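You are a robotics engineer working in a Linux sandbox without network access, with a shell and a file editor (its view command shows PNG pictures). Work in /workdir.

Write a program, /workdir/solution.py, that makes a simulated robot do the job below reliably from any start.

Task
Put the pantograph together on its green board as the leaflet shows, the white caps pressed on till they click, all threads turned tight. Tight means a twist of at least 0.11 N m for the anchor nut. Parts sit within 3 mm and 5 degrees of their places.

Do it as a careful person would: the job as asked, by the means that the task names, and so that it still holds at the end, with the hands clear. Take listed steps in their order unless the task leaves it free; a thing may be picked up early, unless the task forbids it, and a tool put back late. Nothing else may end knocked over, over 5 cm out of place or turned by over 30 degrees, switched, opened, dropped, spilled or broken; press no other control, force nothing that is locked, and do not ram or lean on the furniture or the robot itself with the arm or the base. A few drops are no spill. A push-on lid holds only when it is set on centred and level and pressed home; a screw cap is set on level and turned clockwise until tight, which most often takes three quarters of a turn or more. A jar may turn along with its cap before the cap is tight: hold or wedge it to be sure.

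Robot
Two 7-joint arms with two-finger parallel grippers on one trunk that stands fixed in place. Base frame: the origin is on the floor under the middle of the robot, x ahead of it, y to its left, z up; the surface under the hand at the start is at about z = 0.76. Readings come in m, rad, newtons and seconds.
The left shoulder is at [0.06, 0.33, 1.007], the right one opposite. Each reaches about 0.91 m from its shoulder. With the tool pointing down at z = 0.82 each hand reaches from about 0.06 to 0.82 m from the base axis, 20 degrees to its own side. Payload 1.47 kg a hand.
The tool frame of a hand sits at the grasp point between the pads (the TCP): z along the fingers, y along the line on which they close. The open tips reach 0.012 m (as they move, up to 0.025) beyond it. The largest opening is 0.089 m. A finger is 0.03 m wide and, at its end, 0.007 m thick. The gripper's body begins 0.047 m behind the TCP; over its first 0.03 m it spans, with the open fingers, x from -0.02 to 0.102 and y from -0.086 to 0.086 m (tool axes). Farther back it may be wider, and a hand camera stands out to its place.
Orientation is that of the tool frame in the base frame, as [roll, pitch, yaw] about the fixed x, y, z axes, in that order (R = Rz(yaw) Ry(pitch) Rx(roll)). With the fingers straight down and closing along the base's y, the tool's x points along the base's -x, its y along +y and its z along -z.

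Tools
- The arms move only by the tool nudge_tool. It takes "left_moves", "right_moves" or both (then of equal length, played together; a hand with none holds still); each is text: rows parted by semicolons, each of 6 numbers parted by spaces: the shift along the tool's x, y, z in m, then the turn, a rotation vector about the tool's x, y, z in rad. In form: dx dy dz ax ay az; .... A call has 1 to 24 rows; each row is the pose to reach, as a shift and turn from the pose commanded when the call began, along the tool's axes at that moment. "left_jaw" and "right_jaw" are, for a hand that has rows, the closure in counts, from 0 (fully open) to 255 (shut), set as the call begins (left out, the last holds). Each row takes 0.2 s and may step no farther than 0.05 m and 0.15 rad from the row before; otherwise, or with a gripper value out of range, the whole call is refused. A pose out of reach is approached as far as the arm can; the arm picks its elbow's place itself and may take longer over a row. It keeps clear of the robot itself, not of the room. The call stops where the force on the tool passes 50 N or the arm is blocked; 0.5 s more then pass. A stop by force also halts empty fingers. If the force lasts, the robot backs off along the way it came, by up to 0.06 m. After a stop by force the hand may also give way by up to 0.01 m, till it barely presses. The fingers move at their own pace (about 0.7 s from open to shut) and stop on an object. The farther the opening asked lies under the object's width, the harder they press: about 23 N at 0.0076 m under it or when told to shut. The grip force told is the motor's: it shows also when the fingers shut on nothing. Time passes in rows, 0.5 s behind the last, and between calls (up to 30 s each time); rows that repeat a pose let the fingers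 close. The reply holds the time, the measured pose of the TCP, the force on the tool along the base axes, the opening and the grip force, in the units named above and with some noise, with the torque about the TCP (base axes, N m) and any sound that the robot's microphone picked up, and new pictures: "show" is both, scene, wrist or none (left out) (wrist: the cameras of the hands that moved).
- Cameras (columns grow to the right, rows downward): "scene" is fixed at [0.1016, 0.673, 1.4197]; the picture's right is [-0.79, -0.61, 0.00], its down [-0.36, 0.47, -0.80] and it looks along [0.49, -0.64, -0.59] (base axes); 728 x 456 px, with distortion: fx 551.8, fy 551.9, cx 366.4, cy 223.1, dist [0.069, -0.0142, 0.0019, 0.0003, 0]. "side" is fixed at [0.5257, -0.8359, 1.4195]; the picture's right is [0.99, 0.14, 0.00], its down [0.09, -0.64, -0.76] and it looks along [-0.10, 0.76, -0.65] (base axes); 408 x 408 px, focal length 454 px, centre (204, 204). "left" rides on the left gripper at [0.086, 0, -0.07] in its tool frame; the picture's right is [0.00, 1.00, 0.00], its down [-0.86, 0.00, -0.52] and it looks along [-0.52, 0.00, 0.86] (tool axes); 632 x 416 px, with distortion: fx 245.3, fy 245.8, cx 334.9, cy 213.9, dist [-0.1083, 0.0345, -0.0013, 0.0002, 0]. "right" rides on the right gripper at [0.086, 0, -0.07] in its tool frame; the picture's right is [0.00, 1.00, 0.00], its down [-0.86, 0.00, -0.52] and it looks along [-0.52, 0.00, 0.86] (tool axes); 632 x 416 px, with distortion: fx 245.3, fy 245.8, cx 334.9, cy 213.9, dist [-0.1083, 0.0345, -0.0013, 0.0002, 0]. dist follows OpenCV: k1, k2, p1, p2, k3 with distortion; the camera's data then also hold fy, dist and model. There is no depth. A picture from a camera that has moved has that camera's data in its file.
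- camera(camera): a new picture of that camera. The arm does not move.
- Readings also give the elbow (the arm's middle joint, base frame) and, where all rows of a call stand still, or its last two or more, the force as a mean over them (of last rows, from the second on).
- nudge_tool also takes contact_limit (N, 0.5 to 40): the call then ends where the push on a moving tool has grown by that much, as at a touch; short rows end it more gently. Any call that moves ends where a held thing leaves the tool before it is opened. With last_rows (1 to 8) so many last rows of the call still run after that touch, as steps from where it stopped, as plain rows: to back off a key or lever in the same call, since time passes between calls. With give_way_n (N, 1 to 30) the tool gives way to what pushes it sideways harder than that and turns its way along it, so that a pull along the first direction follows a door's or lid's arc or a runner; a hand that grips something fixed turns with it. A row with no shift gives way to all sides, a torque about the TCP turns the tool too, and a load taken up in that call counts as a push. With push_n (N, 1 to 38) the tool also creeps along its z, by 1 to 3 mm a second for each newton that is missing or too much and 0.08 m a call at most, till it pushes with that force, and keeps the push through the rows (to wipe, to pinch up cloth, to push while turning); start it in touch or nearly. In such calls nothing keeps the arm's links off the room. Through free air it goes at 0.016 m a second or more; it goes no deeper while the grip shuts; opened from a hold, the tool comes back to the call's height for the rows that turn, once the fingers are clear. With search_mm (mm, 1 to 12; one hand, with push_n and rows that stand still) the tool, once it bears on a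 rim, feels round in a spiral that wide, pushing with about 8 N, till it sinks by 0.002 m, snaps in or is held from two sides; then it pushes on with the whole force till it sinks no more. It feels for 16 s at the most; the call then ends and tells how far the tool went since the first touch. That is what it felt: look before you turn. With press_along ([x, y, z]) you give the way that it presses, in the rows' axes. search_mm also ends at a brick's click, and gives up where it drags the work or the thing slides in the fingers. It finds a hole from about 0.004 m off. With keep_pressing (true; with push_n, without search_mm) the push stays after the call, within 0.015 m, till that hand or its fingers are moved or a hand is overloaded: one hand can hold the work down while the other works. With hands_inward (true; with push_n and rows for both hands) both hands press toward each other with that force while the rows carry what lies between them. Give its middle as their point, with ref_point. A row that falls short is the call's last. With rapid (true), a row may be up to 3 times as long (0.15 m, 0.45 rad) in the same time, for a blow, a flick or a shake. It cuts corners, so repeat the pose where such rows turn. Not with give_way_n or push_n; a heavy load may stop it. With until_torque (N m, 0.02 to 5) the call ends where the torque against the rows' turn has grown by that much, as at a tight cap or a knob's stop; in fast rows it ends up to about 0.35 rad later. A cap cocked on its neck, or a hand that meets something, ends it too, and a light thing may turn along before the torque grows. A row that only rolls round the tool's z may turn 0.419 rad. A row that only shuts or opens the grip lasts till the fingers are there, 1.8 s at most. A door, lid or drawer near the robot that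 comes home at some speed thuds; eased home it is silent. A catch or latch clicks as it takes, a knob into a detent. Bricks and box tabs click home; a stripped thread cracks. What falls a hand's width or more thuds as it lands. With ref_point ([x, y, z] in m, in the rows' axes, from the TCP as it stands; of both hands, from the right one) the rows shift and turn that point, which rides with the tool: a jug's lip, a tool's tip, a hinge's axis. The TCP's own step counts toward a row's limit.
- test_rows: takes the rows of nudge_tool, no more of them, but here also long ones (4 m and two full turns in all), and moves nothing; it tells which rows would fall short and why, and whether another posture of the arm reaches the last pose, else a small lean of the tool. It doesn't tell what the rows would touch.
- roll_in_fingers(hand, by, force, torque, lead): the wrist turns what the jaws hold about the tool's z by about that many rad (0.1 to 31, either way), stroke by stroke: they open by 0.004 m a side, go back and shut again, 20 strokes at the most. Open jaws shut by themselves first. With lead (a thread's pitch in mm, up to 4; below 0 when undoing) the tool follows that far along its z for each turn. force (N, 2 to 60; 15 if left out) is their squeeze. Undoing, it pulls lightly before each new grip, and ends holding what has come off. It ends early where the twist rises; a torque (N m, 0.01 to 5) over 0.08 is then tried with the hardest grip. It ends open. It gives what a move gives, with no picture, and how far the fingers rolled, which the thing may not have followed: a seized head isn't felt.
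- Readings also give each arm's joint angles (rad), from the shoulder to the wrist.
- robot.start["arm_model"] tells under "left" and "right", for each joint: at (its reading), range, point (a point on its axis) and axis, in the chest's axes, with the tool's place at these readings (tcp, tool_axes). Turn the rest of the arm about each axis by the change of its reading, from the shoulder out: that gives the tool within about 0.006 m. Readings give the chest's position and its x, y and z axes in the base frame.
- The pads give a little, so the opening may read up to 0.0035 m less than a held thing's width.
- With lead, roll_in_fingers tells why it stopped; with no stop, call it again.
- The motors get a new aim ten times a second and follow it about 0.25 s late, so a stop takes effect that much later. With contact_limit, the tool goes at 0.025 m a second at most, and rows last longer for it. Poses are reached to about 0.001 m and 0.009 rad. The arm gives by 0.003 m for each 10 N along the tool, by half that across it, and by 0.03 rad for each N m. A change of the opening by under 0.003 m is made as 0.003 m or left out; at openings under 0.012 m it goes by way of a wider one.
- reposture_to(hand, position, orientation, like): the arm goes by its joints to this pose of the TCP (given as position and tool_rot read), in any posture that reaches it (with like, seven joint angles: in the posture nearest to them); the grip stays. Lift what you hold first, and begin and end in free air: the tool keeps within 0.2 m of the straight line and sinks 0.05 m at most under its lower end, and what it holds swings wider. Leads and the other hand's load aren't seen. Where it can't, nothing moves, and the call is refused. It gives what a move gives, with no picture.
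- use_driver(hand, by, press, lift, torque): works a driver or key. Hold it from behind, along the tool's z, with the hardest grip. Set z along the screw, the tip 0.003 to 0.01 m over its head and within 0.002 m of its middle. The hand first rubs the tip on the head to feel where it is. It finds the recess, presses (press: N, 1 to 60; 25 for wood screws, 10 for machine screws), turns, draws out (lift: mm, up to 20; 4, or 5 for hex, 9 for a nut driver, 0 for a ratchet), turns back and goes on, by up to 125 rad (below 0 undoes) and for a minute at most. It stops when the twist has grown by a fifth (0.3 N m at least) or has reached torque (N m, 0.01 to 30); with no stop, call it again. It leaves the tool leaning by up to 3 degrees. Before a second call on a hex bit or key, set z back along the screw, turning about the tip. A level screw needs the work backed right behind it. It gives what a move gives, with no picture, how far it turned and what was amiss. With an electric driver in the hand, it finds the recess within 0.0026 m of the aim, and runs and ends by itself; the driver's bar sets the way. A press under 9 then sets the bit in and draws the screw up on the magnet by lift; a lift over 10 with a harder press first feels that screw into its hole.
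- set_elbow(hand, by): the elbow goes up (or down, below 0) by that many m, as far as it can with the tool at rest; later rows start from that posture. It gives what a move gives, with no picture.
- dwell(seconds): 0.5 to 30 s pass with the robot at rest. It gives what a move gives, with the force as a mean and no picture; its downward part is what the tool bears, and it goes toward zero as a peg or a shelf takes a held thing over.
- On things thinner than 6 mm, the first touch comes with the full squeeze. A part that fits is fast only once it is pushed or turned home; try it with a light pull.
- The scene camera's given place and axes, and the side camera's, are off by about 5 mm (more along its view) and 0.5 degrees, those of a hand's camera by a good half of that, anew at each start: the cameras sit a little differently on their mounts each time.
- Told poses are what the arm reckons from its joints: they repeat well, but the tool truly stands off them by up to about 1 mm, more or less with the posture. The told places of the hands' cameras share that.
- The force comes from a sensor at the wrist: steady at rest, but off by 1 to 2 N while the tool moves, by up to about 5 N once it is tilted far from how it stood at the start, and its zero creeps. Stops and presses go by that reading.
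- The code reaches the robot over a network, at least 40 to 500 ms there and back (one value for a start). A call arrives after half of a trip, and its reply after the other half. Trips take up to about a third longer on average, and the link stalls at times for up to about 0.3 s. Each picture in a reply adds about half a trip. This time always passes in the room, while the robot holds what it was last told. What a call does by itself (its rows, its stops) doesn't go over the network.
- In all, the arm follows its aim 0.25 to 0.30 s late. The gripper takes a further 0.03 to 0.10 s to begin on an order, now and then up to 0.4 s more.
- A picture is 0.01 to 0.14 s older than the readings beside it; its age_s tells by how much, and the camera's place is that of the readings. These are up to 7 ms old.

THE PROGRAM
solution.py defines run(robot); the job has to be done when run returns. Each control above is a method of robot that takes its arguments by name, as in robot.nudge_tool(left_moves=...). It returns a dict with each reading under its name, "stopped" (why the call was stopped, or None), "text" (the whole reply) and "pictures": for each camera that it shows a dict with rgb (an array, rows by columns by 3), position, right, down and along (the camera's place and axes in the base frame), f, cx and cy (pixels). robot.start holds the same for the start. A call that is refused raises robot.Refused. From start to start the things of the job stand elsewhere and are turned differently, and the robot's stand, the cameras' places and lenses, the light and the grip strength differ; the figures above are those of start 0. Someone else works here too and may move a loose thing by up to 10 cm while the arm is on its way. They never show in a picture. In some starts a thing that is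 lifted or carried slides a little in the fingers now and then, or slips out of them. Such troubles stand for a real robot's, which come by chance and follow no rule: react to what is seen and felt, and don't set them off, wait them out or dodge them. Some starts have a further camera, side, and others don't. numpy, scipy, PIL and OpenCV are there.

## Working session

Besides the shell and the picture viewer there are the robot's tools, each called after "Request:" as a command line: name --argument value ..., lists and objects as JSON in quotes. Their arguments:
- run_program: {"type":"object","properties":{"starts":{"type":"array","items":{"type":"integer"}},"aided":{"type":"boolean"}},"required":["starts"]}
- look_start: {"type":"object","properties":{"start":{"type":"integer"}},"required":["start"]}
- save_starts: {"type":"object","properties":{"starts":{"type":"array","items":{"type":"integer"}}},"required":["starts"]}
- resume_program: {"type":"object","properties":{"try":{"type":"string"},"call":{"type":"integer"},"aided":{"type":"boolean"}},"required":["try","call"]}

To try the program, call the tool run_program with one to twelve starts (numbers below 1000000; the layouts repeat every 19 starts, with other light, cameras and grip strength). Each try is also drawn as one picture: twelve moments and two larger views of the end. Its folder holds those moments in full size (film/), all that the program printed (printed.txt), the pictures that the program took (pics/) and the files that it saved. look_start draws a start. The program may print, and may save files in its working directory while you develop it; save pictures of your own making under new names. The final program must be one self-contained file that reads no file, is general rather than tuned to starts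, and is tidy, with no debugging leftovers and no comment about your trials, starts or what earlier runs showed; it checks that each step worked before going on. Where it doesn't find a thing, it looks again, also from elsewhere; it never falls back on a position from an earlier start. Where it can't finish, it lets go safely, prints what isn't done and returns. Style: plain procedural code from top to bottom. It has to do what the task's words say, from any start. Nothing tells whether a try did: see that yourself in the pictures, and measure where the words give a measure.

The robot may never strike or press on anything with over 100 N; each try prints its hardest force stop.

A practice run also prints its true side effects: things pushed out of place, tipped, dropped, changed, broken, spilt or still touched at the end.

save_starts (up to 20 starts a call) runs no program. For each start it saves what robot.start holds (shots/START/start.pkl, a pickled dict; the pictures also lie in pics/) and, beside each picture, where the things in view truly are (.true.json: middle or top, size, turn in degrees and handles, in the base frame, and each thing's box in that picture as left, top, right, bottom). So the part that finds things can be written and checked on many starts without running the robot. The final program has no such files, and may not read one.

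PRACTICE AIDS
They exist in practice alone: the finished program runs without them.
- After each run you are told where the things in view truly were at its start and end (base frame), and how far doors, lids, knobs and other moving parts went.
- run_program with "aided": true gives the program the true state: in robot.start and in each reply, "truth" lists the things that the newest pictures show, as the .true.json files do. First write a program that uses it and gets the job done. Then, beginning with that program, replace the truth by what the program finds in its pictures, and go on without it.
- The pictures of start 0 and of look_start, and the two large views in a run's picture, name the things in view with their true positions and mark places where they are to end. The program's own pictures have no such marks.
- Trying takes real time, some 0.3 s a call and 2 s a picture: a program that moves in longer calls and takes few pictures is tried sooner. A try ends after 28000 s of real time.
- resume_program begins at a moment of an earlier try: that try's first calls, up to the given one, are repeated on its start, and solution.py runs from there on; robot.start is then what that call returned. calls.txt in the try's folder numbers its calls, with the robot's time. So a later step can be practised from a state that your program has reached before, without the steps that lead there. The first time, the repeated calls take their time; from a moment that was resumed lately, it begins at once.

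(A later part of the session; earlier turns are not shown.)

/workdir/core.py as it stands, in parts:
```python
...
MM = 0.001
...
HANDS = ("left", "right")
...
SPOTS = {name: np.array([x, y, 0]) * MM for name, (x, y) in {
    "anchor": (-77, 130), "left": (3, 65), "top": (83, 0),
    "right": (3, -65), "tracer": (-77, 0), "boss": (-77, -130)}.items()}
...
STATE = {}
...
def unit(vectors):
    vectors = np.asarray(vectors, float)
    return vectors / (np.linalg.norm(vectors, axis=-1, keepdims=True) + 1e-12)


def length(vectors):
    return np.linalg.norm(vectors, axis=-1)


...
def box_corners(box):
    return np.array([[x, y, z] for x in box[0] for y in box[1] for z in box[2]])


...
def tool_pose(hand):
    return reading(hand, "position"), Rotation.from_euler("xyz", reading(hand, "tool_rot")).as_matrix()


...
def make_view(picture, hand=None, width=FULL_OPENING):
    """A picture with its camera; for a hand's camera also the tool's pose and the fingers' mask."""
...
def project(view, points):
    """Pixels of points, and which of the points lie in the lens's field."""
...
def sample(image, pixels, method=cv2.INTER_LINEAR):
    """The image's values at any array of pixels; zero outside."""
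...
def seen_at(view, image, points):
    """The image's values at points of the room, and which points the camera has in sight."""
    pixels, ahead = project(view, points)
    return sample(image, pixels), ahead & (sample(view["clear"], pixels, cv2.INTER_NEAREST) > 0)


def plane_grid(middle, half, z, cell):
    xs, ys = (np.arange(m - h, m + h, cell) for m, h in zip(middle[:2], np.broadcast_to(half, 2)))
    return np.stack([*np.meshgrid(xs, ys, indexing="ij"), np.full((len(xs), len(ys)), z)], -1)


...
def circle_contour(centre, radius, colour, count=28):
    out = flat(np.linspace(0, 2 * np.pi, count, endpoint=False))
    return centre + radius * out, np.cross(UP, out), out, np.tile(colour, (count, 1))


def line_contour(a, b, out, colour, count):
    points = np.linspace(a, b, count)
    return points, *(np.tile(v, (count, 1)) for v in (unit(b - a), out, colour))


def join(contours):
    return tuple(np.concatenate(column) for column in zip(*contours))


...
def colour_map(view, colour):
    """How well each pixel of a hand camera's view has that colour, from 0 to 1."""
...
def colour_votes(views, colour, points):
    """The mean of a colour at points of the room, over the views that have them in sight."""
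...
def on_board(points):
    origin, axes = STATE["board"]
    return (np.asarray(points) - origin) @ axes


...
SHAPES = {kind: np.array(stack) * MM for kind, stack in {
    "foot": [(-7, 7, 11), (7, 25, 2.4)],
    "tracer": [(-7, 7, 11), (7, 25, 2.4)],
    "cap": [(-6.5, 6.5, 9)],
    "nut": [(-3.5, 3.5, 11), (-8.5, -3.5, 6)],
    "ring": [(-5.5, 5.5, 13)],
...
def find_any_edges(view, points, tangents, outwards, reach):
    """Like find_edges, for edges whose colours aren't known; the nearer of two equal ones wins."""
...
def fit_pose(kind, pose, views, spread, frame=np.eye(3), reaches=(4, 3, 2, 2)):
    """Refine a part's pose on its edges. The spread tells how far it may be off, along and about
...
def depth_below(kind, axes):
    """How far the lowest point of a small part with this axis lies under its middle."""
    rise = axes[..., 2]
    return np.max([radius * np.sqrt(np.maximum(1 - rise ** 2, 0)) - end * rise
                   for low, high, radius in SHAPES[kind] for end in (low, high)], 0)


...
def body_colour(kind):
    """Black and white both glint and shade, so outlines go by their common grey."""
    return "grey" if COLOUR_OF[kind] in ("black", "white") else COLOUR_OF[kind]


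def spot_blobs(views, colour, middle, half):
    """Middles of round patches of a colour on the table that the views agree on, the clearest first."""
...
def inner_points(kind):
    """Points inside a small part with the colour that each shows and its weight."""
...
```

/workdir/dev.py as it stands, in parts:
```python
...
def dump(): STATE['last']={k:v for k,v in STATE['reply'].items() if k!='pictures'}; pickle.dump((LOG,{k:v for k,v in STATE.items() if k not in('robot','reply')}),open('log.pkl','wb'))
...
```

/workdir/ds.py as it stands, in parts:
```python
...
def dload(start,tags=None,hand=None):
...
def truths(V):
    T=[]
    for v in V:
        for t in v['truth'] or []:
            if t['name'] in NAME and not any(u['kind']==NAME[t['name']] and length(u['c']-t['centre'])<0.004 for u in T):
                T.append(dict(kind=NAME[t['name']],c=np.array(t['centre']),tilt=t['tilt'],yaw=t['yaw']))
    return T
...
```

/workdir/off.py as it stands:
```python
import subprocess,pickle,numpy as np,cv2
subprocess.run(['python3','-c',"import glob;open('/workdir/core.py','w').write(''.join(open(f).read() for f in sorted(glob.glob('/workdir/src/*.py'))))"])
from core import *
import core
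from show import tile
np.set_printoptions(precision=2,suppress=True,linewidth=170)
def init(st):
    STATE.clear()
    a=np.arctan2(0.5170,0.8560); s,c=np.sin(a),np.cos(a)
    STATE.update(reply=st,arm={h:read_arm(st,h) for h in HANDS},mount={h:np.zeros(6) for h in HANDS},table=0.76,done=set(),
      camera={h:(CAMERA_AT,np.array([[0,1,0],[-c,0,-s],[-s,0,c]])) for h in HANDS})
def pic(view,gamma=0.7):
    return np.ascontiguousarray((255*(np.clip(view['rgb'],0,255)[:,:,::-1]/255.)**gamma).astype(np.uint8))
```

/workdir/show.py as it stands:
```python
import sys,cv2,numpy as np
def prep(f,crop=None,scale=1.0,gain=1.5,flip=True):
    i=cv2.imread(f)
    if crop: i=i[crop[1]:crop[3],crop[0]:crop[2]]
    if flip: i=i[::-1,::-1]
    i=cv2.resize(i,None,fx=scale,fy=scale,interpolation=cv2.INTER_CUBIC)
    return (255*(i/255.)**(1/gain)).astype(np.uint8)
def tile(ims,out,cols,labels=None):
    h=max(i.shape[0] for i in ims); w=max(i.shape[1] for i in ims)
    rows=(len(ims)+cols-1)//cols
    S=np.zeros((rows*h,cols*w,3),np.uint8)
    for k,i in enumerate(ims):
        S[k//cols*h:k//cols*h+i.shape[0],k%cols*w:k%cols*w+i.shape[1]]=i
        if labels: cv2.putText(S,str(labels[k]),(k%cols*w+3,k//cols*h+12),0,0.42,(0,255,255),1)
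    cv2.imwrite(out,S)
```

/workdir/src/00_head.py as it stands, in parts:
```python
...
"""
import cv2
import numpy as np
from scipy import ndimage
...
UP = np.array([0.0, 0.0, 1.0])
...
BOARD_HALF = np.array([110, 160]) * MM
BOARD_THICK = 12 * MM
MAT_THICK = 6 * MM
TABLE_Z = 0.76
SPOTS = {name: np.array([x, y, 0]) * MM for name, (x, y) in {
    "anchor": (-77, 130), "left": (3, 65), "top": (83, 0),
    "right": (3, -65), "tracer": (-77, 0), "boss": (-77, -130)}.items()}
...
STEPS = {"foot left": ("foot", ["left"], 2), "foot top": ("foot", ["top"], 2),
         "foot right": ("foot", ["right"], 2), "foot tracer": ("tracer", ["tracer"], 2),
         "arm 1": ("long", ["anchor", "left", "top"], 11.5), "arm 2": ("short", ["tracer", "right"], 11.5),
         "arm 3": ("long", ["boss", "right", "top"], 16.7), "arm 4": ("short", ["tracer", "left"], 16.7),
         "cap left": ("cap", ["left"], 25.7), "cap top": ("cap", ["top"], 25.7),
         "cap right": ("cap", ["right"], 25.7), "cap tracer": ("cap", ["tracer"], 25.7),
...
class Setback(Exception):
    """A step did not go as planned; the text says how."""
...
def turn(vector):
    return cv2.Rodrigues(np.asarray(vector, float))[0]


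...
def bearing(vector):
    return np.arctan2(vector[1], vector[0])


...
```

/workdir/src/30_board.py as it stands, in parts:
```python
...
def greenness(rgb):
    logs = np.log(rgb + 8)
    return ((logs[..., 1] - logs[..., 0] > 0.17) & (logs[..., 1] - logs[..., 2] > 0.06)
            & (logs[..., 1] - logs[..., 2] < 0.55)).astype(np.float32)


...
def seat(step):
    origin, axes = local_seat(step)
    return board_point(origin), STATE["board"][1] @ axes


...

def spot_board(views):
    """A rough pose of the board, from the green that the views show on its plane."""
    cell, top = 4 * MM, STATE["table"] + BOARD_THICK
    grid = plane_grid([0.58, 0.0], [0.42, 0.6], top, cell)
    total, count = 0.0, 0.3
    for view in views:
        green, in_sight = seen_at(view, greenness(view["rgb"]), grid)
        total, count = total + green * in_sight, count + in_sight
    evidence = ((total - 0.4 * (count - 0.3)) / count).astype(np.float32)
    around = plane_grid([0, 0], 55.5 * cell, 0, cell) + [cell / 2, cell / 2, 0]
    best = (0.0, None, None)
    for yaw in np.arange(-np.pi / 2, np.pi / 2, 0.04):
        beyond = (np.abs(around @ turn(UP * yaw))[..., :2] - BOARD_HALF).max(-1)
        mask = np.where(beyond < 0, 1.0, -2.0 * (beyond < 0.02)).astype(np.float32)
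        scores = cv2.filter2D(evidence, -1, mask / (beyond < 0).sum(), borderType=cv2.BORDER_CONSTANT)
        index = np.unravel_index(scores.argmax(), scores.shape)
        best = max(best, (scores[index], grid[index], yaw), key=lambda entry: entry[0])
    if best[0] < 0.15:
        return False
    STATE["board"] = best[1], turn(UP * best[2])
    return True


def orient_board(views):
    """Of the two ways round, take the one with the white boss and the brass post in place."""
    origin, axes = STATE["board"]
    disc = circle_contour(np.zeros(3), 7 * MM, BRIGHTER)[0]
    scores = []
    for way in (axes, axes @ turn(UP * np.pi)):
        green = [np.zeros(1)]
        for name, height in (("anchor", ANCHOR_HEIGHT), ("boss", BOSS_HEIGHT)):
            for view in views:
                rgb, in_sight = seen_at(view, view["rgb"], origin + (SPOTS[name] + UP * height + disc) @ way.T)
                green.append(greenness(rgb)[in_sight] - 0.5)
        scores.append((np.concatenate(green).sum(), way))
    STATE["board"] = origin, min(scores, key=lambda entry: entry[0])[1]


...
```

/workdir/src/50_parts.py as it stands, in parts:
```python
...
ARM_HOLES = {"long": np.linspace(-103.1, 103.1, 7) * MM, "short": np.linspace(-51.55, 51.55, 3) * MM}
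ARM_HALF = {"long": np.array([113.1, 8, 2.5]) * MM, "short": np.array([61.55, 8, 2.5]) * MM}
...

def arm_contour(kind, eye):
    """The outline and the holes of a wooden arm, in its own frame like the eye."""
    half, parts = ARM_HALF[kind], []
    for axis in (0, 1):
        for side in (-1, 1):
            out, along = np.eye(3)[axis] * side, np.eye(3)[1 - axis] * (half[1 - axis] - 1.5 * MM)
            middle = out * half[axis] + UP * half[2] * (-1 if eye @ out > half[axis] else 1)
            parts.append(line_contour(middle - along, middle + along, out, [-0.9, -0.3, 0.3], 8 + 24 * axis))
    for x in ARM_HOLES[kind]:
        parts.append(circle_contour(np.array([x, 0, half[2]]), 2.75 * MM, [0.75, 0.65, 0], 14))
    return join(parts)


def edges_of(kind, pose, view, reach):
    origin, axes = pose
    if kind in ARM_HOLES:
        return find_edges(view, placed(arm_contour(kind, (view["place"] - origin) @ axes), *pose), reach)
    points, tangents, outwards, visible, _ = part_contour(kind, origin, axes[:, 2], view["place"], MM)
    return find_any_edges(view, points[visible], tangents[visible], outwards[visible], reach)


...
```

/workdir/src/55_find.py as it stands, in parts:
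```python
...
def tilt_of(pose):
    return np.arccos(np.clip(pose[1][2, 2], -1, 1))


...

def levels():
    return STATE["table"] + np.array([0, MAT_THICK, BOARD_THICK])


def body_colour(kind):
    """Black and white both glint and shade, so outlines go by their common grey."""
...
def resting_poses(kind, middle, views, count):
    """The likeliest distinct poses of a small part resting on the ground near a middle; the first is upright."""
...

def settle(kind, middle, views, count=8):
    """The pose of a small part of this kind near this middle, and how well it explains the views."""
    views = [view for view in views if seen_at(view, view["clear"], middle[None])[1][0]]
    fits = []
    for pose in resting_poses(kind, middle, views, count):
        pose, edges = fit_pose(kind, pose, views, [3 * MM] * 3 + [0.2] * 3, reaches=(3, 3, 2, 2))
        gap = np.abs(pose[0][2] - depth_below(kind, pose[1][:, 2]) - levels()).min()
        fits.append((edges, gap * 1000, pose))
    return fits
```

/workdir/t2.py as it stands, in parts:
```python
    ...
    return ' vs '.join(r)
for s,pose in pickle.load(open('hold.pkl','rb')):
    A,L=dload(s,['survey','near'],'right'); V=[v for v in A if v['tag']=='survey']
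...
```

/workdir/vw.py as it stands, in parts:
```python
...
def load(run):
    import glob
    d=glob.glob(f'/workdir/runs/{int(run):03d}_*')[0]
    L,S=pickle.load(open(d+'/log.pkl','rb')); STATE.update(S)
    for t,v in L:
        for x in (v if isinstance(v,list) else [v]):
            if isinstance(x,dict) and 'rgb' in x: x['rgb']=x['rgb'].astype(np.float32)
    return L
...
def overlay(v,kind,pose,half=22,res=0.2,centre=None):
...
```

View /workdir/v/a.png

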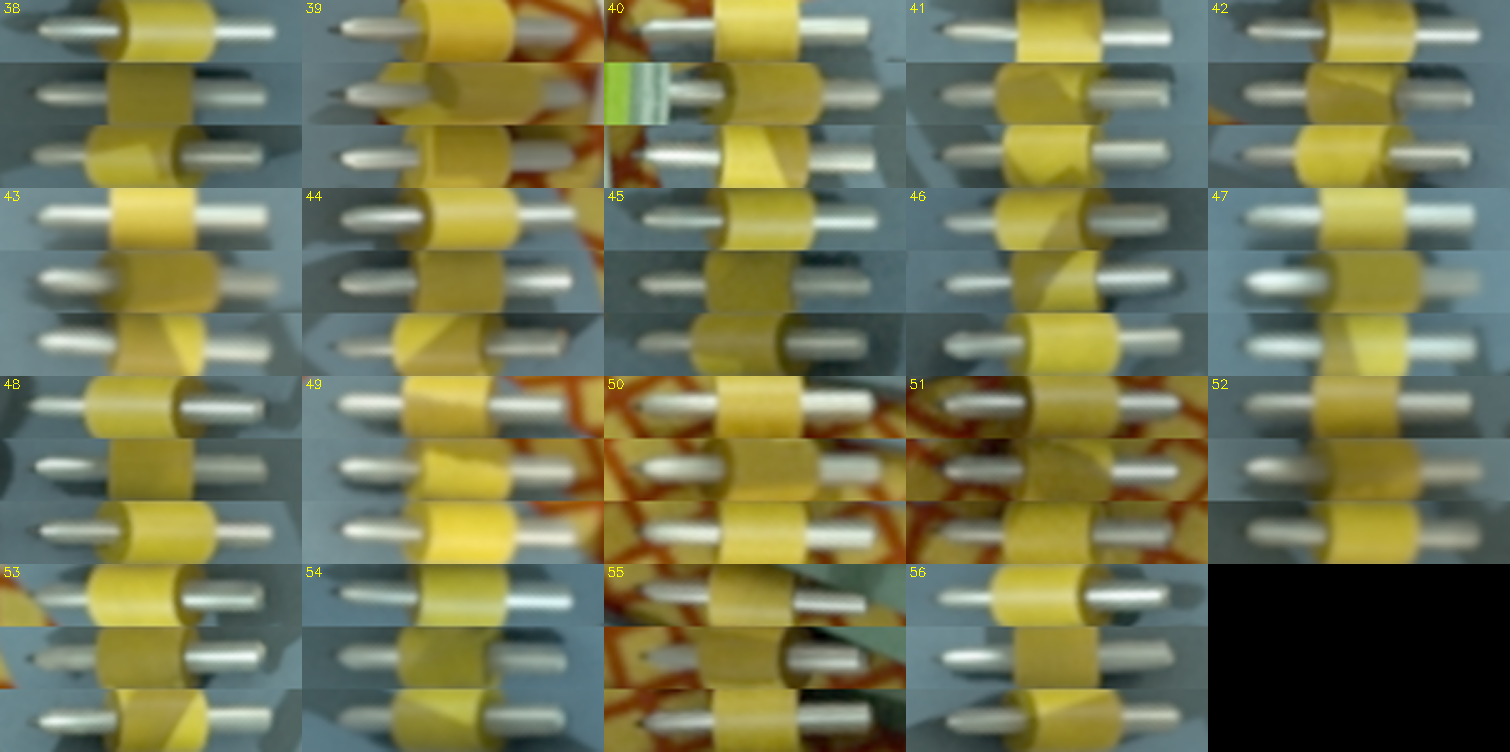

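```bash
cd /workdir && cat > t3.py <<'E'
from ds import *
FL=np.diag([1.,-1,-1])
rows=[]
z=np.arange(-28,28.1,0.5); y=np.arange(-6,6.1,0.25)
for s,pose in pickle.load(open('hold.pkl','rb')):
    A,L=dload(s,['near'],'right')
    N=[v for v in A if length(np.array(v['tag'][2])-pose[0])<0.005]
    if s==51: pose=(pose[0],pose[1]@FL)
    out=[]
    for p in (pose,(pose[0],pose[1]@FL)):
        p,q=fit_pose('holder',p,N,[2*MM]*3+[.1]*3,reaches=(3,2,2))
        r=[]
        for v in N:
            ax=p[1][:,2]; side=unit(np.cross(ax,v['place']-p[0]))
            g=p[0]+z[None,:,None]*MM*ax+y[:,None,None]*MM*side
            px=project(v,g)[0]
            zz=np.arange(10,22.1,0.5); e=[]
            for sg in (1,-1):
                P=np.concatenate([p[0]+sg*zz[:,None]*MM*ax+k*2.5*MM*side for k in (1,-1)]); O=np.repeat([side,-side],len(zz),0)
                _,_,off,size,tr=find_any_edges(v,P,P*0+ax,O,2)
                e.append((off,tr) if len(off)==len(P) else None)
            r.append(dict(rgb=sample(v['rgb'],px,cv2.INTER_CUBIC),grey=sample(colour_map(v,'grey'),px),white=sample(colour_map(v,'white'),px),cos=unit(v['place']-p[0])@ax,e=e))
        out.append((r,q))
    rows.append((s,out))
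pickle.dump(rows,open('holdp.pkl','wb'))
E
python3 t3.py; cat > t4.py <<'E'
import pickle,numpy as np
np.set_printoptions(precision=2,suppress=True,linewidth=200,sign=' ')
z=np.arange(-28,28.1,0.5); y=np.arange(-6,6.1,0.25)
for s,out in pickle.load(open('holdp.pkl','rb')):
    F=[]
    for sg,(R,q) in zip((1,-1),out):
        f=[]
        for r in R:
            G=r['grey'][np.abs(y)<=4].sum(0)*0.25
            m=lambda w,a,b:w[(z>=a)&(z<=b)].mean()-w[(-z>=a)&(-z<=b)].mean()
            B=np.log(r['rgb'][...,2]+6)
            c=B[np.abs(y)<=0.5].mean(0)-B[(np.abs(y)>=2.5)&(np.abs(y)<=3)].mean(0)
            e=r['e']; ed=0
            if e[0] is not None and e[1] is not None:
                w=e[0][1]*e[1][1]; ed=(np.clip((e[0][0]-e[1][0])*1000,-1,1)*w).sum()/(w.sum()+5)
            f.append([r['cos'],m(G,13,22),ed,m(c,23,24.5)])
        F.append(np.array(f)*sg)
    F=(F[0]+F[1])/2
    print(s,'cos',F[:,0],'grey',F[:,1],'edge',F[:,2],'lead',F[:,3],F[:,1:].mean(0))
E
python3 t4.py
```

```text
38 cos [-0.5   0.06  0.52] grey [ 0.01  0.05  1.05] edge [-0.16  0.34 -0.08] lead [ 0.75  0.09 -0.09] [ 0.37  0.03  0.25]
39 cos [-0.46 -0.78 -0.37] grey [-1.47 -3.9  -0.54] edge [ 0.25  0.48  0.13] lead [ 2.12  1.13  1.  ] [-1.97  0.28  1.42]
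40 cos [-0.06 -0.54 -0.23] grey [ 0.99  2.31  0.72] edge [ 0.    0.16 -0.34] lead [-0.58  0.4  -1.34] [ 1.34 -0.06 -0.51]
41 cos [-0.08  0.49  0.32] grey [ 1.4  -0.22 -0.16] edge [ 0.26 -0.06  0.29] lead [ 0.34  0.13  0.21] [ 0.34  0.16  0.22]
42 cos [-0.37  0.29  0.5 ] grey [ 0.2  -1.04  0.98] edge [-0.21  0.06 -0.13] lead [ 0.41  0.03  0.04] [ 0.05 -0.09  0.16]
43 cos [-0.04 -0.54 -0.27] grey [ 1.76  0.42  0.49] edge [-0.26  0.58  0.03] lead [ 0.28  0.2   0.29] [ 0.89  0.12  0.25]
44 cos [-0.54 -0.21  0.42] grey [ 0.07  0.82  1.74] edge [ 0.13  0.58 -0.26] lead [ 0.48  0.51  0.47] [ 0.88  0.15  0.49]
45 cos [-0.42  0.22  0.51] grey [ 0.35 -1.03  1.27] edge [ 0.13  0.26  0.33] lead [ 0.61  0.12 -0.05] [ 0.2   0.24  0.22]
46 cos [ 0.5   0.16 -0.46] grey [ 3.13  1.21 -0.02] edge [ 0.12  0.32  0.12] lead [ 0.06  0.02  0.25] [ 1.44  0.19  0.11]
47 cos [-0.11 -0.5  -0.13] grey [ 1.08  0.36  0.73] edge [-0.22  0.67  0.21] lead [ 0.26 -0.01  0.32] [ 0.72  0.22  0.19]
48 cos [ 0.53 -0.01 -0.53] grey [ 1.91  2.39  0.66] edge [ 0.19  0.43  0.15] lead [-0.54  0.31  0.8 ] [ 1.65  0.26  0.19]
49 cos [ 0.24 -0.38 -0.44] grey [ 1.25  1.3   1.61] edge [ 0.03 -0.05 -0.13] lead [ 0.39  1.08  0.6 ] [ 1.39 -0.05  0.69]
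50 cos [-0.1  -0.51 -0.15] grey [ 2.07  1.18  1.89] edge [-0.12  0.3   0.28] lead [-0.11  0.19  0.21] [ 1.71  0.15  0.1 ]
51 cos [-0.49 -0.33  0.3 ] grey [ 1.01  0.72  0.9 ] edge [ 0.21  0.    0.21] lead [ 0.21  0.46  0.02] [ 0.88  0.14  0.23]
52 cos [ 0.14 -0.47 -0.38] grey [ 1.64  0.68 -0.08] edge [-0.09  0.3   0.56] lead [ 0.17  0.24  0.43] [ 0.75  0.26  0.28]
53 cos [ 0.5   0.33 -0.34] grey [ 1.77  0.63  0.31] edge [ 0.17  0.48 -0.25] lead [ 0.1   0.34  0.54] [ 0.91  0.13  0.33]
54 cos [-0.31  0.35  0.47] grey [ 0.6  -0.84  1.08] edge [ 0.24  0.22 -0.02] lead [ 0.27 -0.02  0.17] [ 0.28  0.15  0.14]
55 cos [ 0.12  0.45  0.  ] grey [ 1.54  3.3   2.49] edge [ 0.24 -0.3   0.08] lead [ 0.94 -0.49 -0.14] [ 2.44  0.01  0.1 ]
56 cos [ 0.54  0.01 -0.53] grey [ 1.47  2.89  0.86] edge [-0.28  0.16  0.1 ] lead [-0.35  0.32  0.9 ] [ 1.74 -0.01  0.29]
```

```bash
cd /workdir && cat > t3.py <<'E'
from off import *
ims=[]
for s in (0,3,5,9):
    st=pickle.load(open(f'shots/{s}/start.pkl','rb')); init(st)
    for cam in ('scene','side'):
        if cam not in st['pictures']: continue
        v=make_view(st['pictures'][cam])
        for h in HANDS:
            p,R=tool_pose(h); c=project(v,p+R@[0.03,0,-0.09])[0]
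            H,W=v['clear'].shape
            if not(30<c[0]<W-30 and 20<c[1]<H-20): continue
            half=int(0.16*v['focal'][0]/length(p-v['place'])); k=400/(2*half)
            M=np.array([[k,0,200-k*c[0]],[0,k,200-k*c[1]]])
            im=cv2.warpAffine(pic(v,0.5),M,(400,400),flags=cv2.INTER_CUBIC)
            for box,col in ((((0.07,0.102),(-0.06,0.06),(-0.1,-0.047)),(0,255,255)),(((-0.06,0.045),(-0.04,0.04),(-0.13,-0.09)),(255,0,255))):
                C=box_corners(box); P=project(v,p+C@R.T)[0]@M[:,:2].T+M[:,2]
                for i in range(8):
                    for j in range(i):
                        if (C[i]!=C[j]).sum()==1: cv2.line(im,tuple(P[i].astype(int)),tuple(P[j].astype(int)),col,1)
            ims.append(im)
tile(ims[:8],'v/a.png',4)
print(STATE['arm']['right']['points']-tool_pose('right')[0])
E
python3 t3.py
```

```text
[[-0.35 -0.11 -0.02]
 [-0.35 -0.11 -0.02]
 [-0.38 -0.28  0.22]
 [-0.34 -0.26  0.24]
 [-0.06 -0.05  0.25]
 [-0.06 -0.05  0.25]
 [ 0.    0.    0.15]]
```

View /workdir/v/a.png

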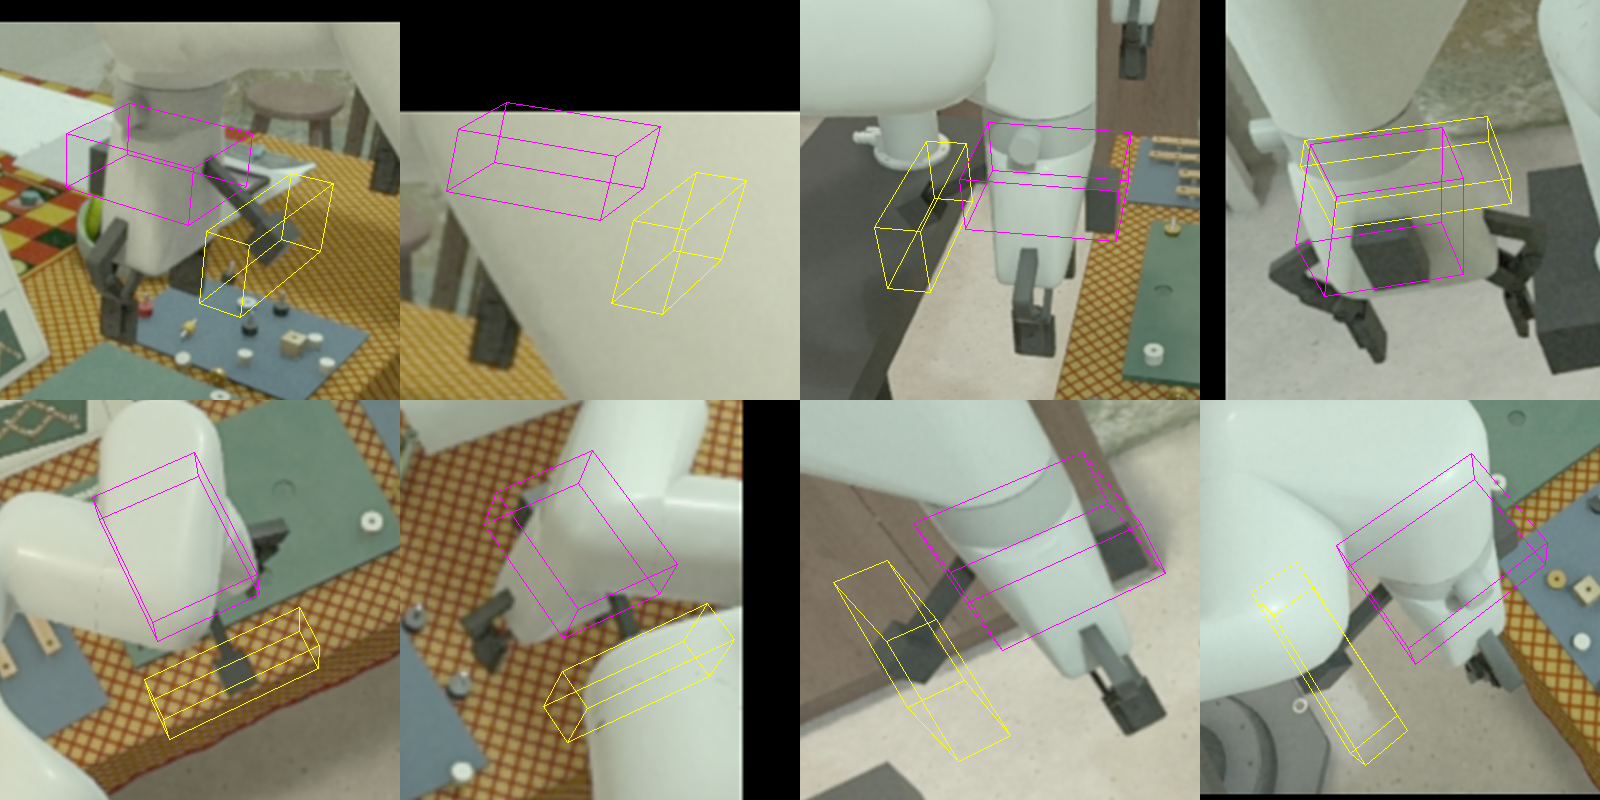

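```bash
cd /workdir && python3 - <<'E'
import re
p='src/50_parts.py'; s=open(p).read()
a=s.index('def arm_contour'); b=s.index('def edges_of')
s=s[:a]+'''def arm_contour(kind, eye):
    """The outline and the holes of a wooden arm, in its own frame like the eye."""
    half, parts = ARM_HALF[kind], []
    for run, first, second in ((0, 1, 2), (1, 2, 0), (2, 0, 1)):
        along = np.eye(3)[run] * (half[run] - 1.5 * MM)
        for a, b in product((-1, 1), repeat=2):
            out = a * np.eye(3)[first] + b * np.eye(3)[second]
            if (a * eye[first] > half[first]) != (b * eye[second] > half[second]):
                parts.append(line_contour(out * half - along, out * half + along, out, [-0.9, -0.3, 0.3],
                                          (32, 8, 2)[run]))
    for x in ARM_HOLES[kind]:
        hole = np.array([x, 0, half[2] * np.sign(eye[2])])
        if abs(unit(eye - hole)[2]) > 0.25:
            parts.append(circle_contour(hole, 2.75 * MM, [0.75, 0.65, 0], 14))
    return join(parts)


'''+s[b:]
open(p,'w').write(s)

p='src/00_head.py'; s=open(p).read()
s=s.replace('"""\nimport cv2','"""\nfrom functools import lru_cache\nfrom itertools import product\n\nimport cv2')
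open(p,'w').write(s)

p='src/30_board.py'; s=open(p).read()
a=s.index('def spot_board'); b=s.index('def orient_board')
s=s[:a]+'''def best_rectangle(evidence, cell, half, rim):
    """Where a rectangle best covers the evidence, with none on a rim round it: score, cell and yaw."""
    size = np.arange(-int((length(half) + rim) / cell), int((length(half) + rim) / cell) + 1) * cell
    around = np.stack(np.meshgrid(size, size, [0], indexing="ij"), -1)[:, :, 0]
    best = (-np.inf, None, None)
    for yaw in np.arange(-np.pi / 2, np.pi / 2, 0.04):
        beyond = (np.abs(around @ turn(UP * yaw))[..., :2] - half).max(-1)
        inside, outside = beyond < 0, (beyond >= 0) & (beyond < rim)
        mask = (inside / inside.sum() - 0.7 * outside / outside.sum()).astype(np.float32)
        scores = cv2.filter2D(evidence, -1, mask, borderType=cv2.BORDER_CONSTANT)
        index = np.unravel_index(scores.argmax(), scores.shape)
        best = max(best, (scores[index], index, yaw), key=lambda entry: entry[0])
    return best


def spot_board(views):
    """A rough pose of the board, from the green that the views show on its plane."""
    grid = plane_grid([0.58, 0.0], [0.42, 0.6], TABLE_Z + BOARD_THICK, 4 * MM)
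    total, count = 0.0, 0.3
    for view in views:
        green, in_sight = seen_at(view, greenness(view["rgb"]), grid)
        total, count = total + green * in_sight, count + in_sight
    evidence = ((total - 0.4 * (count - 0.3)) / count).astype(np.float32)
    score, index, yaw = best_rectangle(evidence, 4 * MM, BOARD_HALF, 0.02)
    if score < 0.15:
        raise Setback("the board is not in sight")
    STATE["board"] = grid[index], turn(UP * yaw)


'''+s[b:]
s=s.replace('STATE["table"]','TABLE_Z')
open(p,'w').write(s)

p='src/55_find.py'; s=open(p).read()
s=s.replace('''def levels():
    return STATE["table"] + np.array([0, MAT_THICK, BOARD_THICK])


''','').replace('levels()','LEVELS').replace('STATE["table"]','TABLE_Z')
a=s.index('def settle')
s=s[:a]+'''def settle(kind, middle, views, count):
    """The pose of a small part of this kind near this middle that fits the views best, and how well."""
    return max((fit_pose(kind, pose, views, [3 * MM] * 3 + [0.2] * 3, reaches=(3, 3, 2, 2))
                for pose in resting_poses(kind, middle, views, count)), key=lambda fit: fit[1])


def settle_arm(kind, pose, views):
    """The pose of an arm near this one, flat or on its edge, that fits the views best, and how well."""
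    axes = turn(UP * bearing(pose[1][:, 0])) @ turn([0, -np.arcsin(pose[1][2, 0]), 0])
    return max((fit_pose(kind, (pose[0], axes @ turn([roll, 0, 0])), views, [5 * MM] * 3 + [0.1, 0.1, 0.1],
                         reaches=(6, 5, 4, 3, 2, 2)) for roll in (0, np.pi / 2)), key=lambda fit: fit[1])


def spot_arms(views, middle, half):
    """The arms that lie loose round this middle, from the colour of their wood."""
    cell = 2.5 * MM
    grids = np.array([plane_grid(middle, half, TABLE_Z + z * MM, cell) for z in (10, 18, 26, 34)])
    votes = colour_votes(views, "wood", grids)
    evidence, arms = votes.max(0), []

    def covered(kind, pose, margin):
        return (np.abs((grids[0] - pose[0]) @ turn(UP * bearing(pose[1][:, 0]))) < ARM_HALF[kind] + margin)[..., :2].all(-1)

    for step in STATE["done"]:
        if STEPS[step][0] in ARM_HALF:
            evidence[covered(STEPS[step][0], seat(step), 5 * MM)] = 0.15
    for kind in ("long", "long", "short", "short"):
        score, index, yaw = best_rectangle(evidence, cell, ARM_HALF[kind][:2], 6 * MM)
        pose = grids[0][index], turn(UP * yaw)
        layer = votes[:, covered(kind, pose, 0)].sum(1).argmax()
        pose, edges = settle_arm(kind, (grids[layer][index] - UP * 2.5 * MM, pose[1]), views)
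        arms.append((kind, pose, score, edges))
        if edges > 0.4:
            evidence[covered(kind, pose, 5 * MM)] = 0.15
    return arms
'''
open(p,'w').write(s)
p='src/00_head.py'; s=open(p).read()
s=s.replace('TABLE_Z = 0.76\n','TABLE_Z = 0.76\nLEVELS = TABLE_Z + np.array([0, MAT_THICK, BOARD_THICK])\n')
open(p,'w').write(s)
E
cat > t.py <<'E'
from ds import *
for s in eval(sys.argv[1]):
    if s==54: continue
    A,L=dload(s,['survey'],'left'); T=[t for t in truths(A) if t['kind'] in ARM_HOLES]
    t0=time.time(); R=spot_arms(A+L['cal'][4:5],STATE['home']+[0,0.24,0],[0.26,0.28])
    print(s,' | '.join('%s %.2f %.2f d%s t%.0f'%(k,sc,e,min([np.round((p[0]-t['c'])*1000) for t in T if t['kind']==k],key=length).astype(int),np.degrees(tilt_of(p))) for k,p,sc,e in R),round(time.time()-t0,1))
E
python3 t.py "range(38,57)"
```

```text
38 long 0.63 0.79 d[-1  0  1] t1 | long 0.53 0.79 d[-1  0  1] t1 | short 0.70 0.79 d[-1  0  1] t3 | short 0.65 0.80 d[-1  0  2] t3 1.4
39 long 0.59 0.81 d[ 0 -1  1] t0 | long 0.54 0.85 d[ 0 -1  1] t0 | short 0.64 0.84 d[ 0 -1  1] t4 | short 0.63 0.83 d[ 0 -1  2] t2 1.3
40 long 0.61 0.78 d[1 0 2] t0 | long 0.54 0.78 d[1 0 2] t10 | short 0.66 0.77 d[2 0 2] t1 | short 0.64 0.78 d[2 0 3] t2 1.3
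41 long 0.60 0.77 d[0 0 2] t1 | long 0.53 0.72 d[1 0 1] t2 | short 0.67 0.79 d[-1 -1  2] t1 | short 0.64 0.77 d[ 0 -1  2] t2 1.4
42 long 0.61 0.78 d[0 0 2] t1 | long 0.55 0.81 d[0 0 1] t3 | short 0.67 0.82 d[0 0 2] t0 | short 0.66 0.83 d[0 0 1] t1 1.4
43 long 0.60 0.80 d[-1  0  1] t1 | long 0.54 0.82 d[-1  0  1] t0 | short 0.68 0.81 d[-1 -1  1] t0 | short 0.66 0.79 d[-1  0  2] t1 1.4
44 long 0.63 0.78 d[0 0 2] t0 | long 0.56 0.74 d[-1  0  1] t1 | short 0.69 0.77 d[-1  0  2] t5 | short 0.66 0.80 d[-1  0  2] t3 1.7
45 long 0.61 0.83 d[0 0 1] t3 | long 0.59 0.86 d[0 1 1] t2 | short 0.70 0.82 d[0 1 2] t1 | short 0.63 0.85 d[0 1 1] t1 1.6
46 long 0.64 0.83 d[-1  0  1] t2 | long 0.60 0.83 d[0 1 1] t7 | short 0.69 0.83 d[0 1 2] t1 | short 0.63 0.83 d[0 1 2] t1 1.6
47 long 0.63 0.82 d[1 1 1] t3 | long 0.60 0.86 d[1 1 1] t0 | short 0.68 0.79 d[1 0 2] t2 | short 0.68 0.88 d[1 0 2] t5 1.3
48 long 0.61 0.82 d[0 0 1] t1 | long 0.56 0.83 d[0 0 1] t8 | short 0.66 0.82 d[0 0 1] t2 | short 0.65 0.79 d[0 0 1] t1 1.6
49 long 0.62 0.83 d[-1  0  1] t2 | long 0.56 0.87 d[-1  0  1] t0 | short 0.65 0.86 d[-1  0  1] t0 | short 0.63 0.83 d[-1  0  1] t2 1.4
50 long 0.63 0.79 d[ 0 -1  1] t4 | long 0.58 0.76 d[ 0 -1  0] t8 | short 0.68 0.77 d[0 0 1] t2 | short 0.64 0.80 d[ 0 -1  1] t0 1.3
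51 long 0.62 0.87 d[0 0 1] t1 | long 0.58 0.93 d[0 0 1] t1 | short 0.67 0.88 d[0 0 1] t0 | short 0.67 0.84 d[1 0 1] t0 1.3
52 long 0.60 0.87 d[ 1 -1  1] t1 | long 0.56 0.91 d[ 1 -1  1] t1 | short 0.66 0.87 d[ 1 -1  1] t1 | short 0.64 0.83 d[ 1 -1  1] t1 1.2
53 long 0.63 0.78 d[1 0 1] t3 | long 0.58 0.75 d[1 0 1] t9 | short 0.68 0.79 d[1 0 1] t2 | short 0.67 0.79 d[1 0 2] t2 1.3
55 long 0.62 0.82 d[-1  0  1] t2 | long 0.58 0.85 d[-1  0  1] t6 | short 0.68 0.83 d[-1 -1  1] t1 | short 0.64 0.81 d[-1  0  1] t3 1.5
56 long 0.59 0.83 d[ 1 -1  1] t0 | long 0.52 0.85 d[ 1 -1  1] t1 | short 0.66 0.85 d[ 0 -1  1] t3 | short 0.63 0.82 d[ 0 -1  2] t7 1.4
```

```bash
cd /workdir && cat > t2.py <<'E'
from ds import *
OUT=[]
for s in eval(sys.argv[1]):
    A,L=dload(s,['survey','near'],'right'); V=[v for v in A if v['tag']=='survey']; T=[t for t in truths(V) if t['kind'] not in ARM_HOLES]
    for colour in ('grey','red','yellow'):
        for b in spot_blobs(V,colour,STATE['home']+[0,-0.27,0],[0.24,0.25]):
            t=min(T,key=lambda t:length((t['c']-b)[:2])); d=length((t['c']-b)[:2])
            true=(t['kind'],t['tilt']) if d<0.014 and body_colour(t['kind'])==colour else ('none',0)
            W=[v for v in V if seen_at(v,v['clear'],b[None])[1][0]]
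            r={}
            for kind in SHAPES:
                if body_colour(kind)!=colour: continue
                for count in (1,8):
                    t0=time.time(); pose,q=settle(kind,b,W,count)
                    P=inner_points(kind)[0][0]@pose[1].T+pose[0]
                    lum=np.median(np.concatenate([(lambda x:np.log(x[0][x[1],1]+6)-STATE['tint']['right'][1])(seen_at(v,v['rgb'],P)) for v in W]))
                    r[kind,count]=(q,np.degrees(tilt_of(pose)),colour_votes(W,colour,P).mean(),lum,1000*np.abs(pose[0][2]-depth_below(kind,pose[1][:,2])-LEVELS).min(),time.time()-t0)
            OUT.append((s,colour,true,b,len(W),r,on_board(b)))
pickle.dump(OUT,open(sys.argv[2],'wb'))
E
(OMP_NUM_THREADS=1 python3 t2.py "range(38,48)" k1.pkl & OMP_NUM_THREADS=1 python3 t2.py "range(48,57)" k2.pkl; wait) 2>&1 | tail; cat > t4.py <<'E'
import pickle,numpy as np
np.set_printoptions(precision=2,suppress=True,linewidth=200)
O=pickle.load(open('k1.pkl','rb'))+pickle.load(open('k2.pkl','rb'))
from collections import defaultdict
D=defaultdict(list)
for s,c,true,b,n,r,lb in O:
    for (k,cnt),v in r.items():
        D[true[0],true[1]>3,k,cnt].append(v)
for k in sorted(D):
    v=np.array(D[k]); p=lambda i:np.percentile(v[:,i],[0,10,50,90,100])
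    if k[3]==8 or (k[0]==k[2]): print(k,len(v),'q',p(0),'col',p(2)[[0,2,4]],'lum',p(3)[[0,2,4]],'gap',p(4)[[2,4]],'t%.2f'%v[:,5].mean())
E
python3 t4.py
```

```text
numpy/_core/fromnumeric.py:3860: RuntimeWarning: Mean of empty slice.
  return _methods._mean(a, axis=axis, dtype=dtype,
numpy/_core/_methods.py:144: RuntimeWarning: invalid value encountered in divide
  ret = ret.dtype.type(ret / rcount)
numpy/_core/fromnumeric.py:3860: RuntimeWarning: Mean of empty slice.
  return _methods._mean(a, axis=axis, dtype=dtype,
numpy/_core/_methods.py:144: RuntimeWarning: invalid value encountered in divide
  ret = ret.dtype.type(ret / rcount)
('cap', False, 'cap', 1) 68 q [0.74 0.77 0.83 0.87 0.9 ] col [0.84 0.91 0.94] lum [0.51 0.79 0.9 ] gap [0.3  2.65] t0.03
('cap', False, 'cap', 8) 68 q [0.75 0.77 0.83 0.87 0.9 ] col [0.84 0.91 0.94] lum [0.51 0.79 0.9 ] gap [0.28 2.65] t0.32
('cap', False, 'foot', 8) 68 q [0.33 0.38 0.46 0.52 0.6 ] col [0.31 0.67 0.78] lum [-0.03  0.26  0.56] gap [2.34 7.1 ] t0.41
('cap', False, 'ring', 8) 68 q [0.29 0.35 0.43 0.51 0.57] col [0.39 0.61 0.73] lum [-0.16  0.46  0.82] gap [0.99 6.22] t0.40
('cap', True, 'cap', 1) 8 q [0.53 0.56 0.65 0.69 0.71] col [0.77 0.86 0.91] lum [0.32 0.49 0.57] gap [1.27 4.14] t0.02
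('cap', True, 'cap', 8) 8 q [0.74 0.75 0.83 0.88 0.92] col [0.87 0.9  0.94] lum [0.38 0.55 0.66] gap [0.68 2.23] t0.28
('cap', True, 'foot', 8) 8 q [0.46 0.46 0.54 0.6  0.62] col [0.43 0.58 0.67] lum [-0.18  0.12  0.48] gap [2.34 6.42] t0.35
('cap', True, 'ring', 8) 8 q [0.49 0.49 0.51 0.57 0.58] col [0.52 0.54 0.57] lum [-0.02  0.15  0.57] gap [2.2  6.21] t0.36
('foot', False, 'cap', 8) 49 q [0.39 0.5  0.57 0.62 0.66] col [0.76 0.87 0.93] lum [-0.73 -0.51 -0.19] gap [1.29 2.89] t0.35
('foot', False, 'foot', 1) 49 q [0.5  0.61 0.68 0.72 0.76] col [0.67 0.73 0.8 ] lum [-0.89 -0.58 -0.32] gap [0.45 1.12] t0.04
('foot', False, 'foot', 8) 49 q [0.5  0.62 0.68 0.72 0.76] col [0.67 0.73 0.8 ] lum [-0.89 -0.57 -0.32] gap [0.46 1.12] t0.44
('foot', False, 'ring', 8) 49 q [0.33 0.43 0.49 0.54 0.57] col [0.33 0.44 0.63] lum [-0.93 -0.66 -0.34] gap [1.18 2.83] t0.43
('foot', True, 'cap', 8) 8 q [0.45 0.46 0.53 0.57 0.61] col [0.62 0.78 0.89] lum [-0.95 -0.86 -0.68] gap [1.7  2.58] t0.28
('foot', True, 'foot', 1) 8 q [0.43 0.44 0.45 0.51 0.53] col [0.41 0.63 0.68] lum [-1.14 -0.94 -0.75] gap [1.19 2.96] t0.03
('foot', True, 'foot', 8) 8 q [0.6  0.62 0.74 0.77 0.77] col [0.51 0.68 0.72] lum [-1.02 -0.92 -0.81] gap [0.42 0.92] t0.34
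('foot', True, 'ring', 8) 8 q [0.45 0.45 0.55 0.61 0.62] col [0.18 0.35 0.48] lum [-1.01 -0.89 -0.63] gap [1.71 4.77] t0.35
('holder', True, 'holder', 1) 19 q [0.35 0.35 0.41 0.47 0.52] col [0.59 0.73 0.79] lum [0.06 0.44 0.54] gap [0.9  3.88] t0.05
('holder', True, 'holder', 8) 19 q [0.57 0.58 0.63 0.67 0.77] col [0.83 0.89 0.92] lum [0.06 0.43 0.54] gap [0.55 1.29] t0.57
('holder', True, 'nut', 8) 19 q [0.45 0.49 0.54 0.6  0.63] col [0.65 0.72 0.86] lum [0.05 0.34 0.56] gap [0.94 4.53] t0.46
('none', False, 'cap', 8) 149 q [0.3  0.47 0.56 0.62 0.75] col [0.28 0.83 0.92] lum [-0.43  0.28  0.89] gap [1.71 8.66] t0.23
('none', False, 'foot', 8) 149 q [0.22 0.37 0.45 0.66 0.81] col [0.11 0.79 0.92] lum [-0.54  0.27  0.86] gap [1.41 9.34] t0.28
('none', False, 'holder', 8) 67 q [0.38 0.42 0.49 0.67 0.84] col [0.   0.37 0.71] lum [nan nan nan] gap [1.38 9.  ] t0.26
('none', False, 'nut', 8) 67 q [0.53 0.55 0.62 0.72 0.84] col [0.3  0.65 0.8 ] lum [-0.94  0.02  0.35] gap [ 1.5  11.75] t0.22
('none', False, 'ring', 8) 149 q [0.23 0.44 0.53 0.64 0.74] col [0.2  0.79 0.89] lum [-0.43  0.29  0.76] gap [ 1.52 12.28] t0.28
('nut', False, 'holder', 8) 16 q [0.32 0.35 0.4  0.49 0.58] col [0.59 0.88 0.94] lum [-0.18  0.39  0.63] gap [1.63 2.87] t0.62
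('nut', False, 'nut', 1) 16 q [0.66 0.69 0.72 0.77 0.79] col [0.58 0.91 0.94] lum [-0.21  0.38  0.56] gap [0.28 1.45] t0.04
('nut', False, 'nut', 8) 16 q [0.66 0.7  0.73 0.78 0.79] col [0.58 0.91 0.94] lum [-0.21  0.38  0.57] gap [0.23 1.17] t0.49
('nut', True, 'holder', 8) 3 q [0.45 0.45 0.46 0.47 0.47] col [0.64 0.79 0.82] lum [-0.22 -0.21 -0.16] gap [2.14 2.65] t0.41
('nut', True, 'nut', 1) 3 q [0.45 0.47 0.53 0.69 0.72] col [0.62 0.68 0.84] lum [-0.38 -0.36 -0.15] gap [0.28 1.7 ] t0.03
('nut', True, 'nut', 8) 3 q [0.61 0.63 0.73 0.73 0.73] col [0.7  0.78 0.84] lum [-0.43 -0.23 -0.15] gap [0.46 0.72] t0.35
('ring', False, 'cap', 8) 17 q [0.43 0.44 0.48 0.55 0.59] col [0.84 0.9  0.93] lum [0.36 0.57 0.97] gap [0.87 2.99] t0.34
('ring', False, 'foot', 8) 17 q [0.5  0.52 0.59 0.71 0.76] col [0.74 0.88 0.92] lum [0.34 0.6  0.97] gap [3.09 7.96] t0.43
('ring', False, 'ring', 1) 17 q [0.63 0.68 0.73 0.77 0.78] col [0.74 0.81 0.86] lum [0.26 0.57 0.85] gap [0.55 2.23] t0.03
('ring', False, 'ring', 8) 17 q [0.64 0.69 0.73 0.77 0.78] col [0.73 0.81 0.86] lum [0.32 0.57 0.85] gap [0.41 2.57] t0.43
('ring', True, 'cap', 8) 2 q [0.52 0.52 0.54 0.56 0.57] col [0.87 0.89 0.91] lum [0.21 0.45 0.69] gap [1.84 2.52] t0.27
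('ring', True, 'foot', 8) 2 q [0.52 0.53 0.59 0.65 0.66] col [0.64 0.75 0.86] lum [0.17 0.41 0.66] gap [1.61 2.93] t0.35
('ring', True, 'ring', 1) 2 q [0.66 0.67 0.68 0.7  0.71] col [0.72 0.77 0.82] lum [0.15 0.34 0.54] gap [0.44 0.72] t0.03
('ring', True, 'ring', 8) 2 q [0.66 0.67 0.69 0.71 0.71] col [0.73 0.77 0.82] lum [0.15 0.34 0.54] gap [0.41 0.66] t0.28
('tracer', False, 'tracer', 1) 14 q [0.7  0.72 0.76 0.78 0.81] col [0.8  0.89 0.94] lum [-0.95 -0.57 -0.4 ] gap [0.37 1.06] t0.03
('tracer', False, 'tracer', 8) 14 q [0.7  0.72 0.76 0.8  0.81] col [0.8  0.89 0.94] lum [-0.95 -0.58 -0.4 ] gap [0.37 1.06] t0.42
('tracer', True, 'tracer', 1) 5 q [0.41 0.45 0.57 0.63 0.65] col [0.57 0.81 0.83] lum [-1.19 -0.85 -0.44] gap [2.08 5.29] t0.03
('tracer', True, 'tracer', 8) 5 q [0.61 0.61 0.67 0.69 0.7 ] col [0.7  0.81 0.86] lum [-1.08 -0.69 -0.52] gap [0.41 0.94] t0.39
```

```bash
cd /workdir && cat > t4.py <<'E'
from ds import *
O=pickle.load(open('k1.pkl','rb'))+pickle.load(open('k2.pkl','rb'))
ims=[];lab=[];last=None
for s,c,true,b,n,r,lb in O:
    if true[0]!='none' or min(length((lb-p)[:2]) for p in SPOTS.values())<0.015: continue
    k,v=max(r.items(),key=lambda e:e[1][0]+0.5*e[1][2]-0.04*e[1][4])
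    if v[0]+0.5*v[2]-0.04*v[4]<0.85: continue
    if s!=last: V,L=dload(s,['survey'],'right'); last=s
    W=[w for w in V if seen_at(w,w['clear'],b[None])[1][0]]
    if not W: continue
    w=min(W,key=lambda w:length(w['place']-b))
    ims.append(overlay(w,None,(b,None),45,0.5)); lab.append('%d %s %.2f n%d %s'%(s,k[0],v[0],n,(lb[:2]*100).round().astype(int)))
print(len(ims)); tile(ims[:45],'v/a.png',9,lab)
E
python3 t4.py
```

```text
117
```

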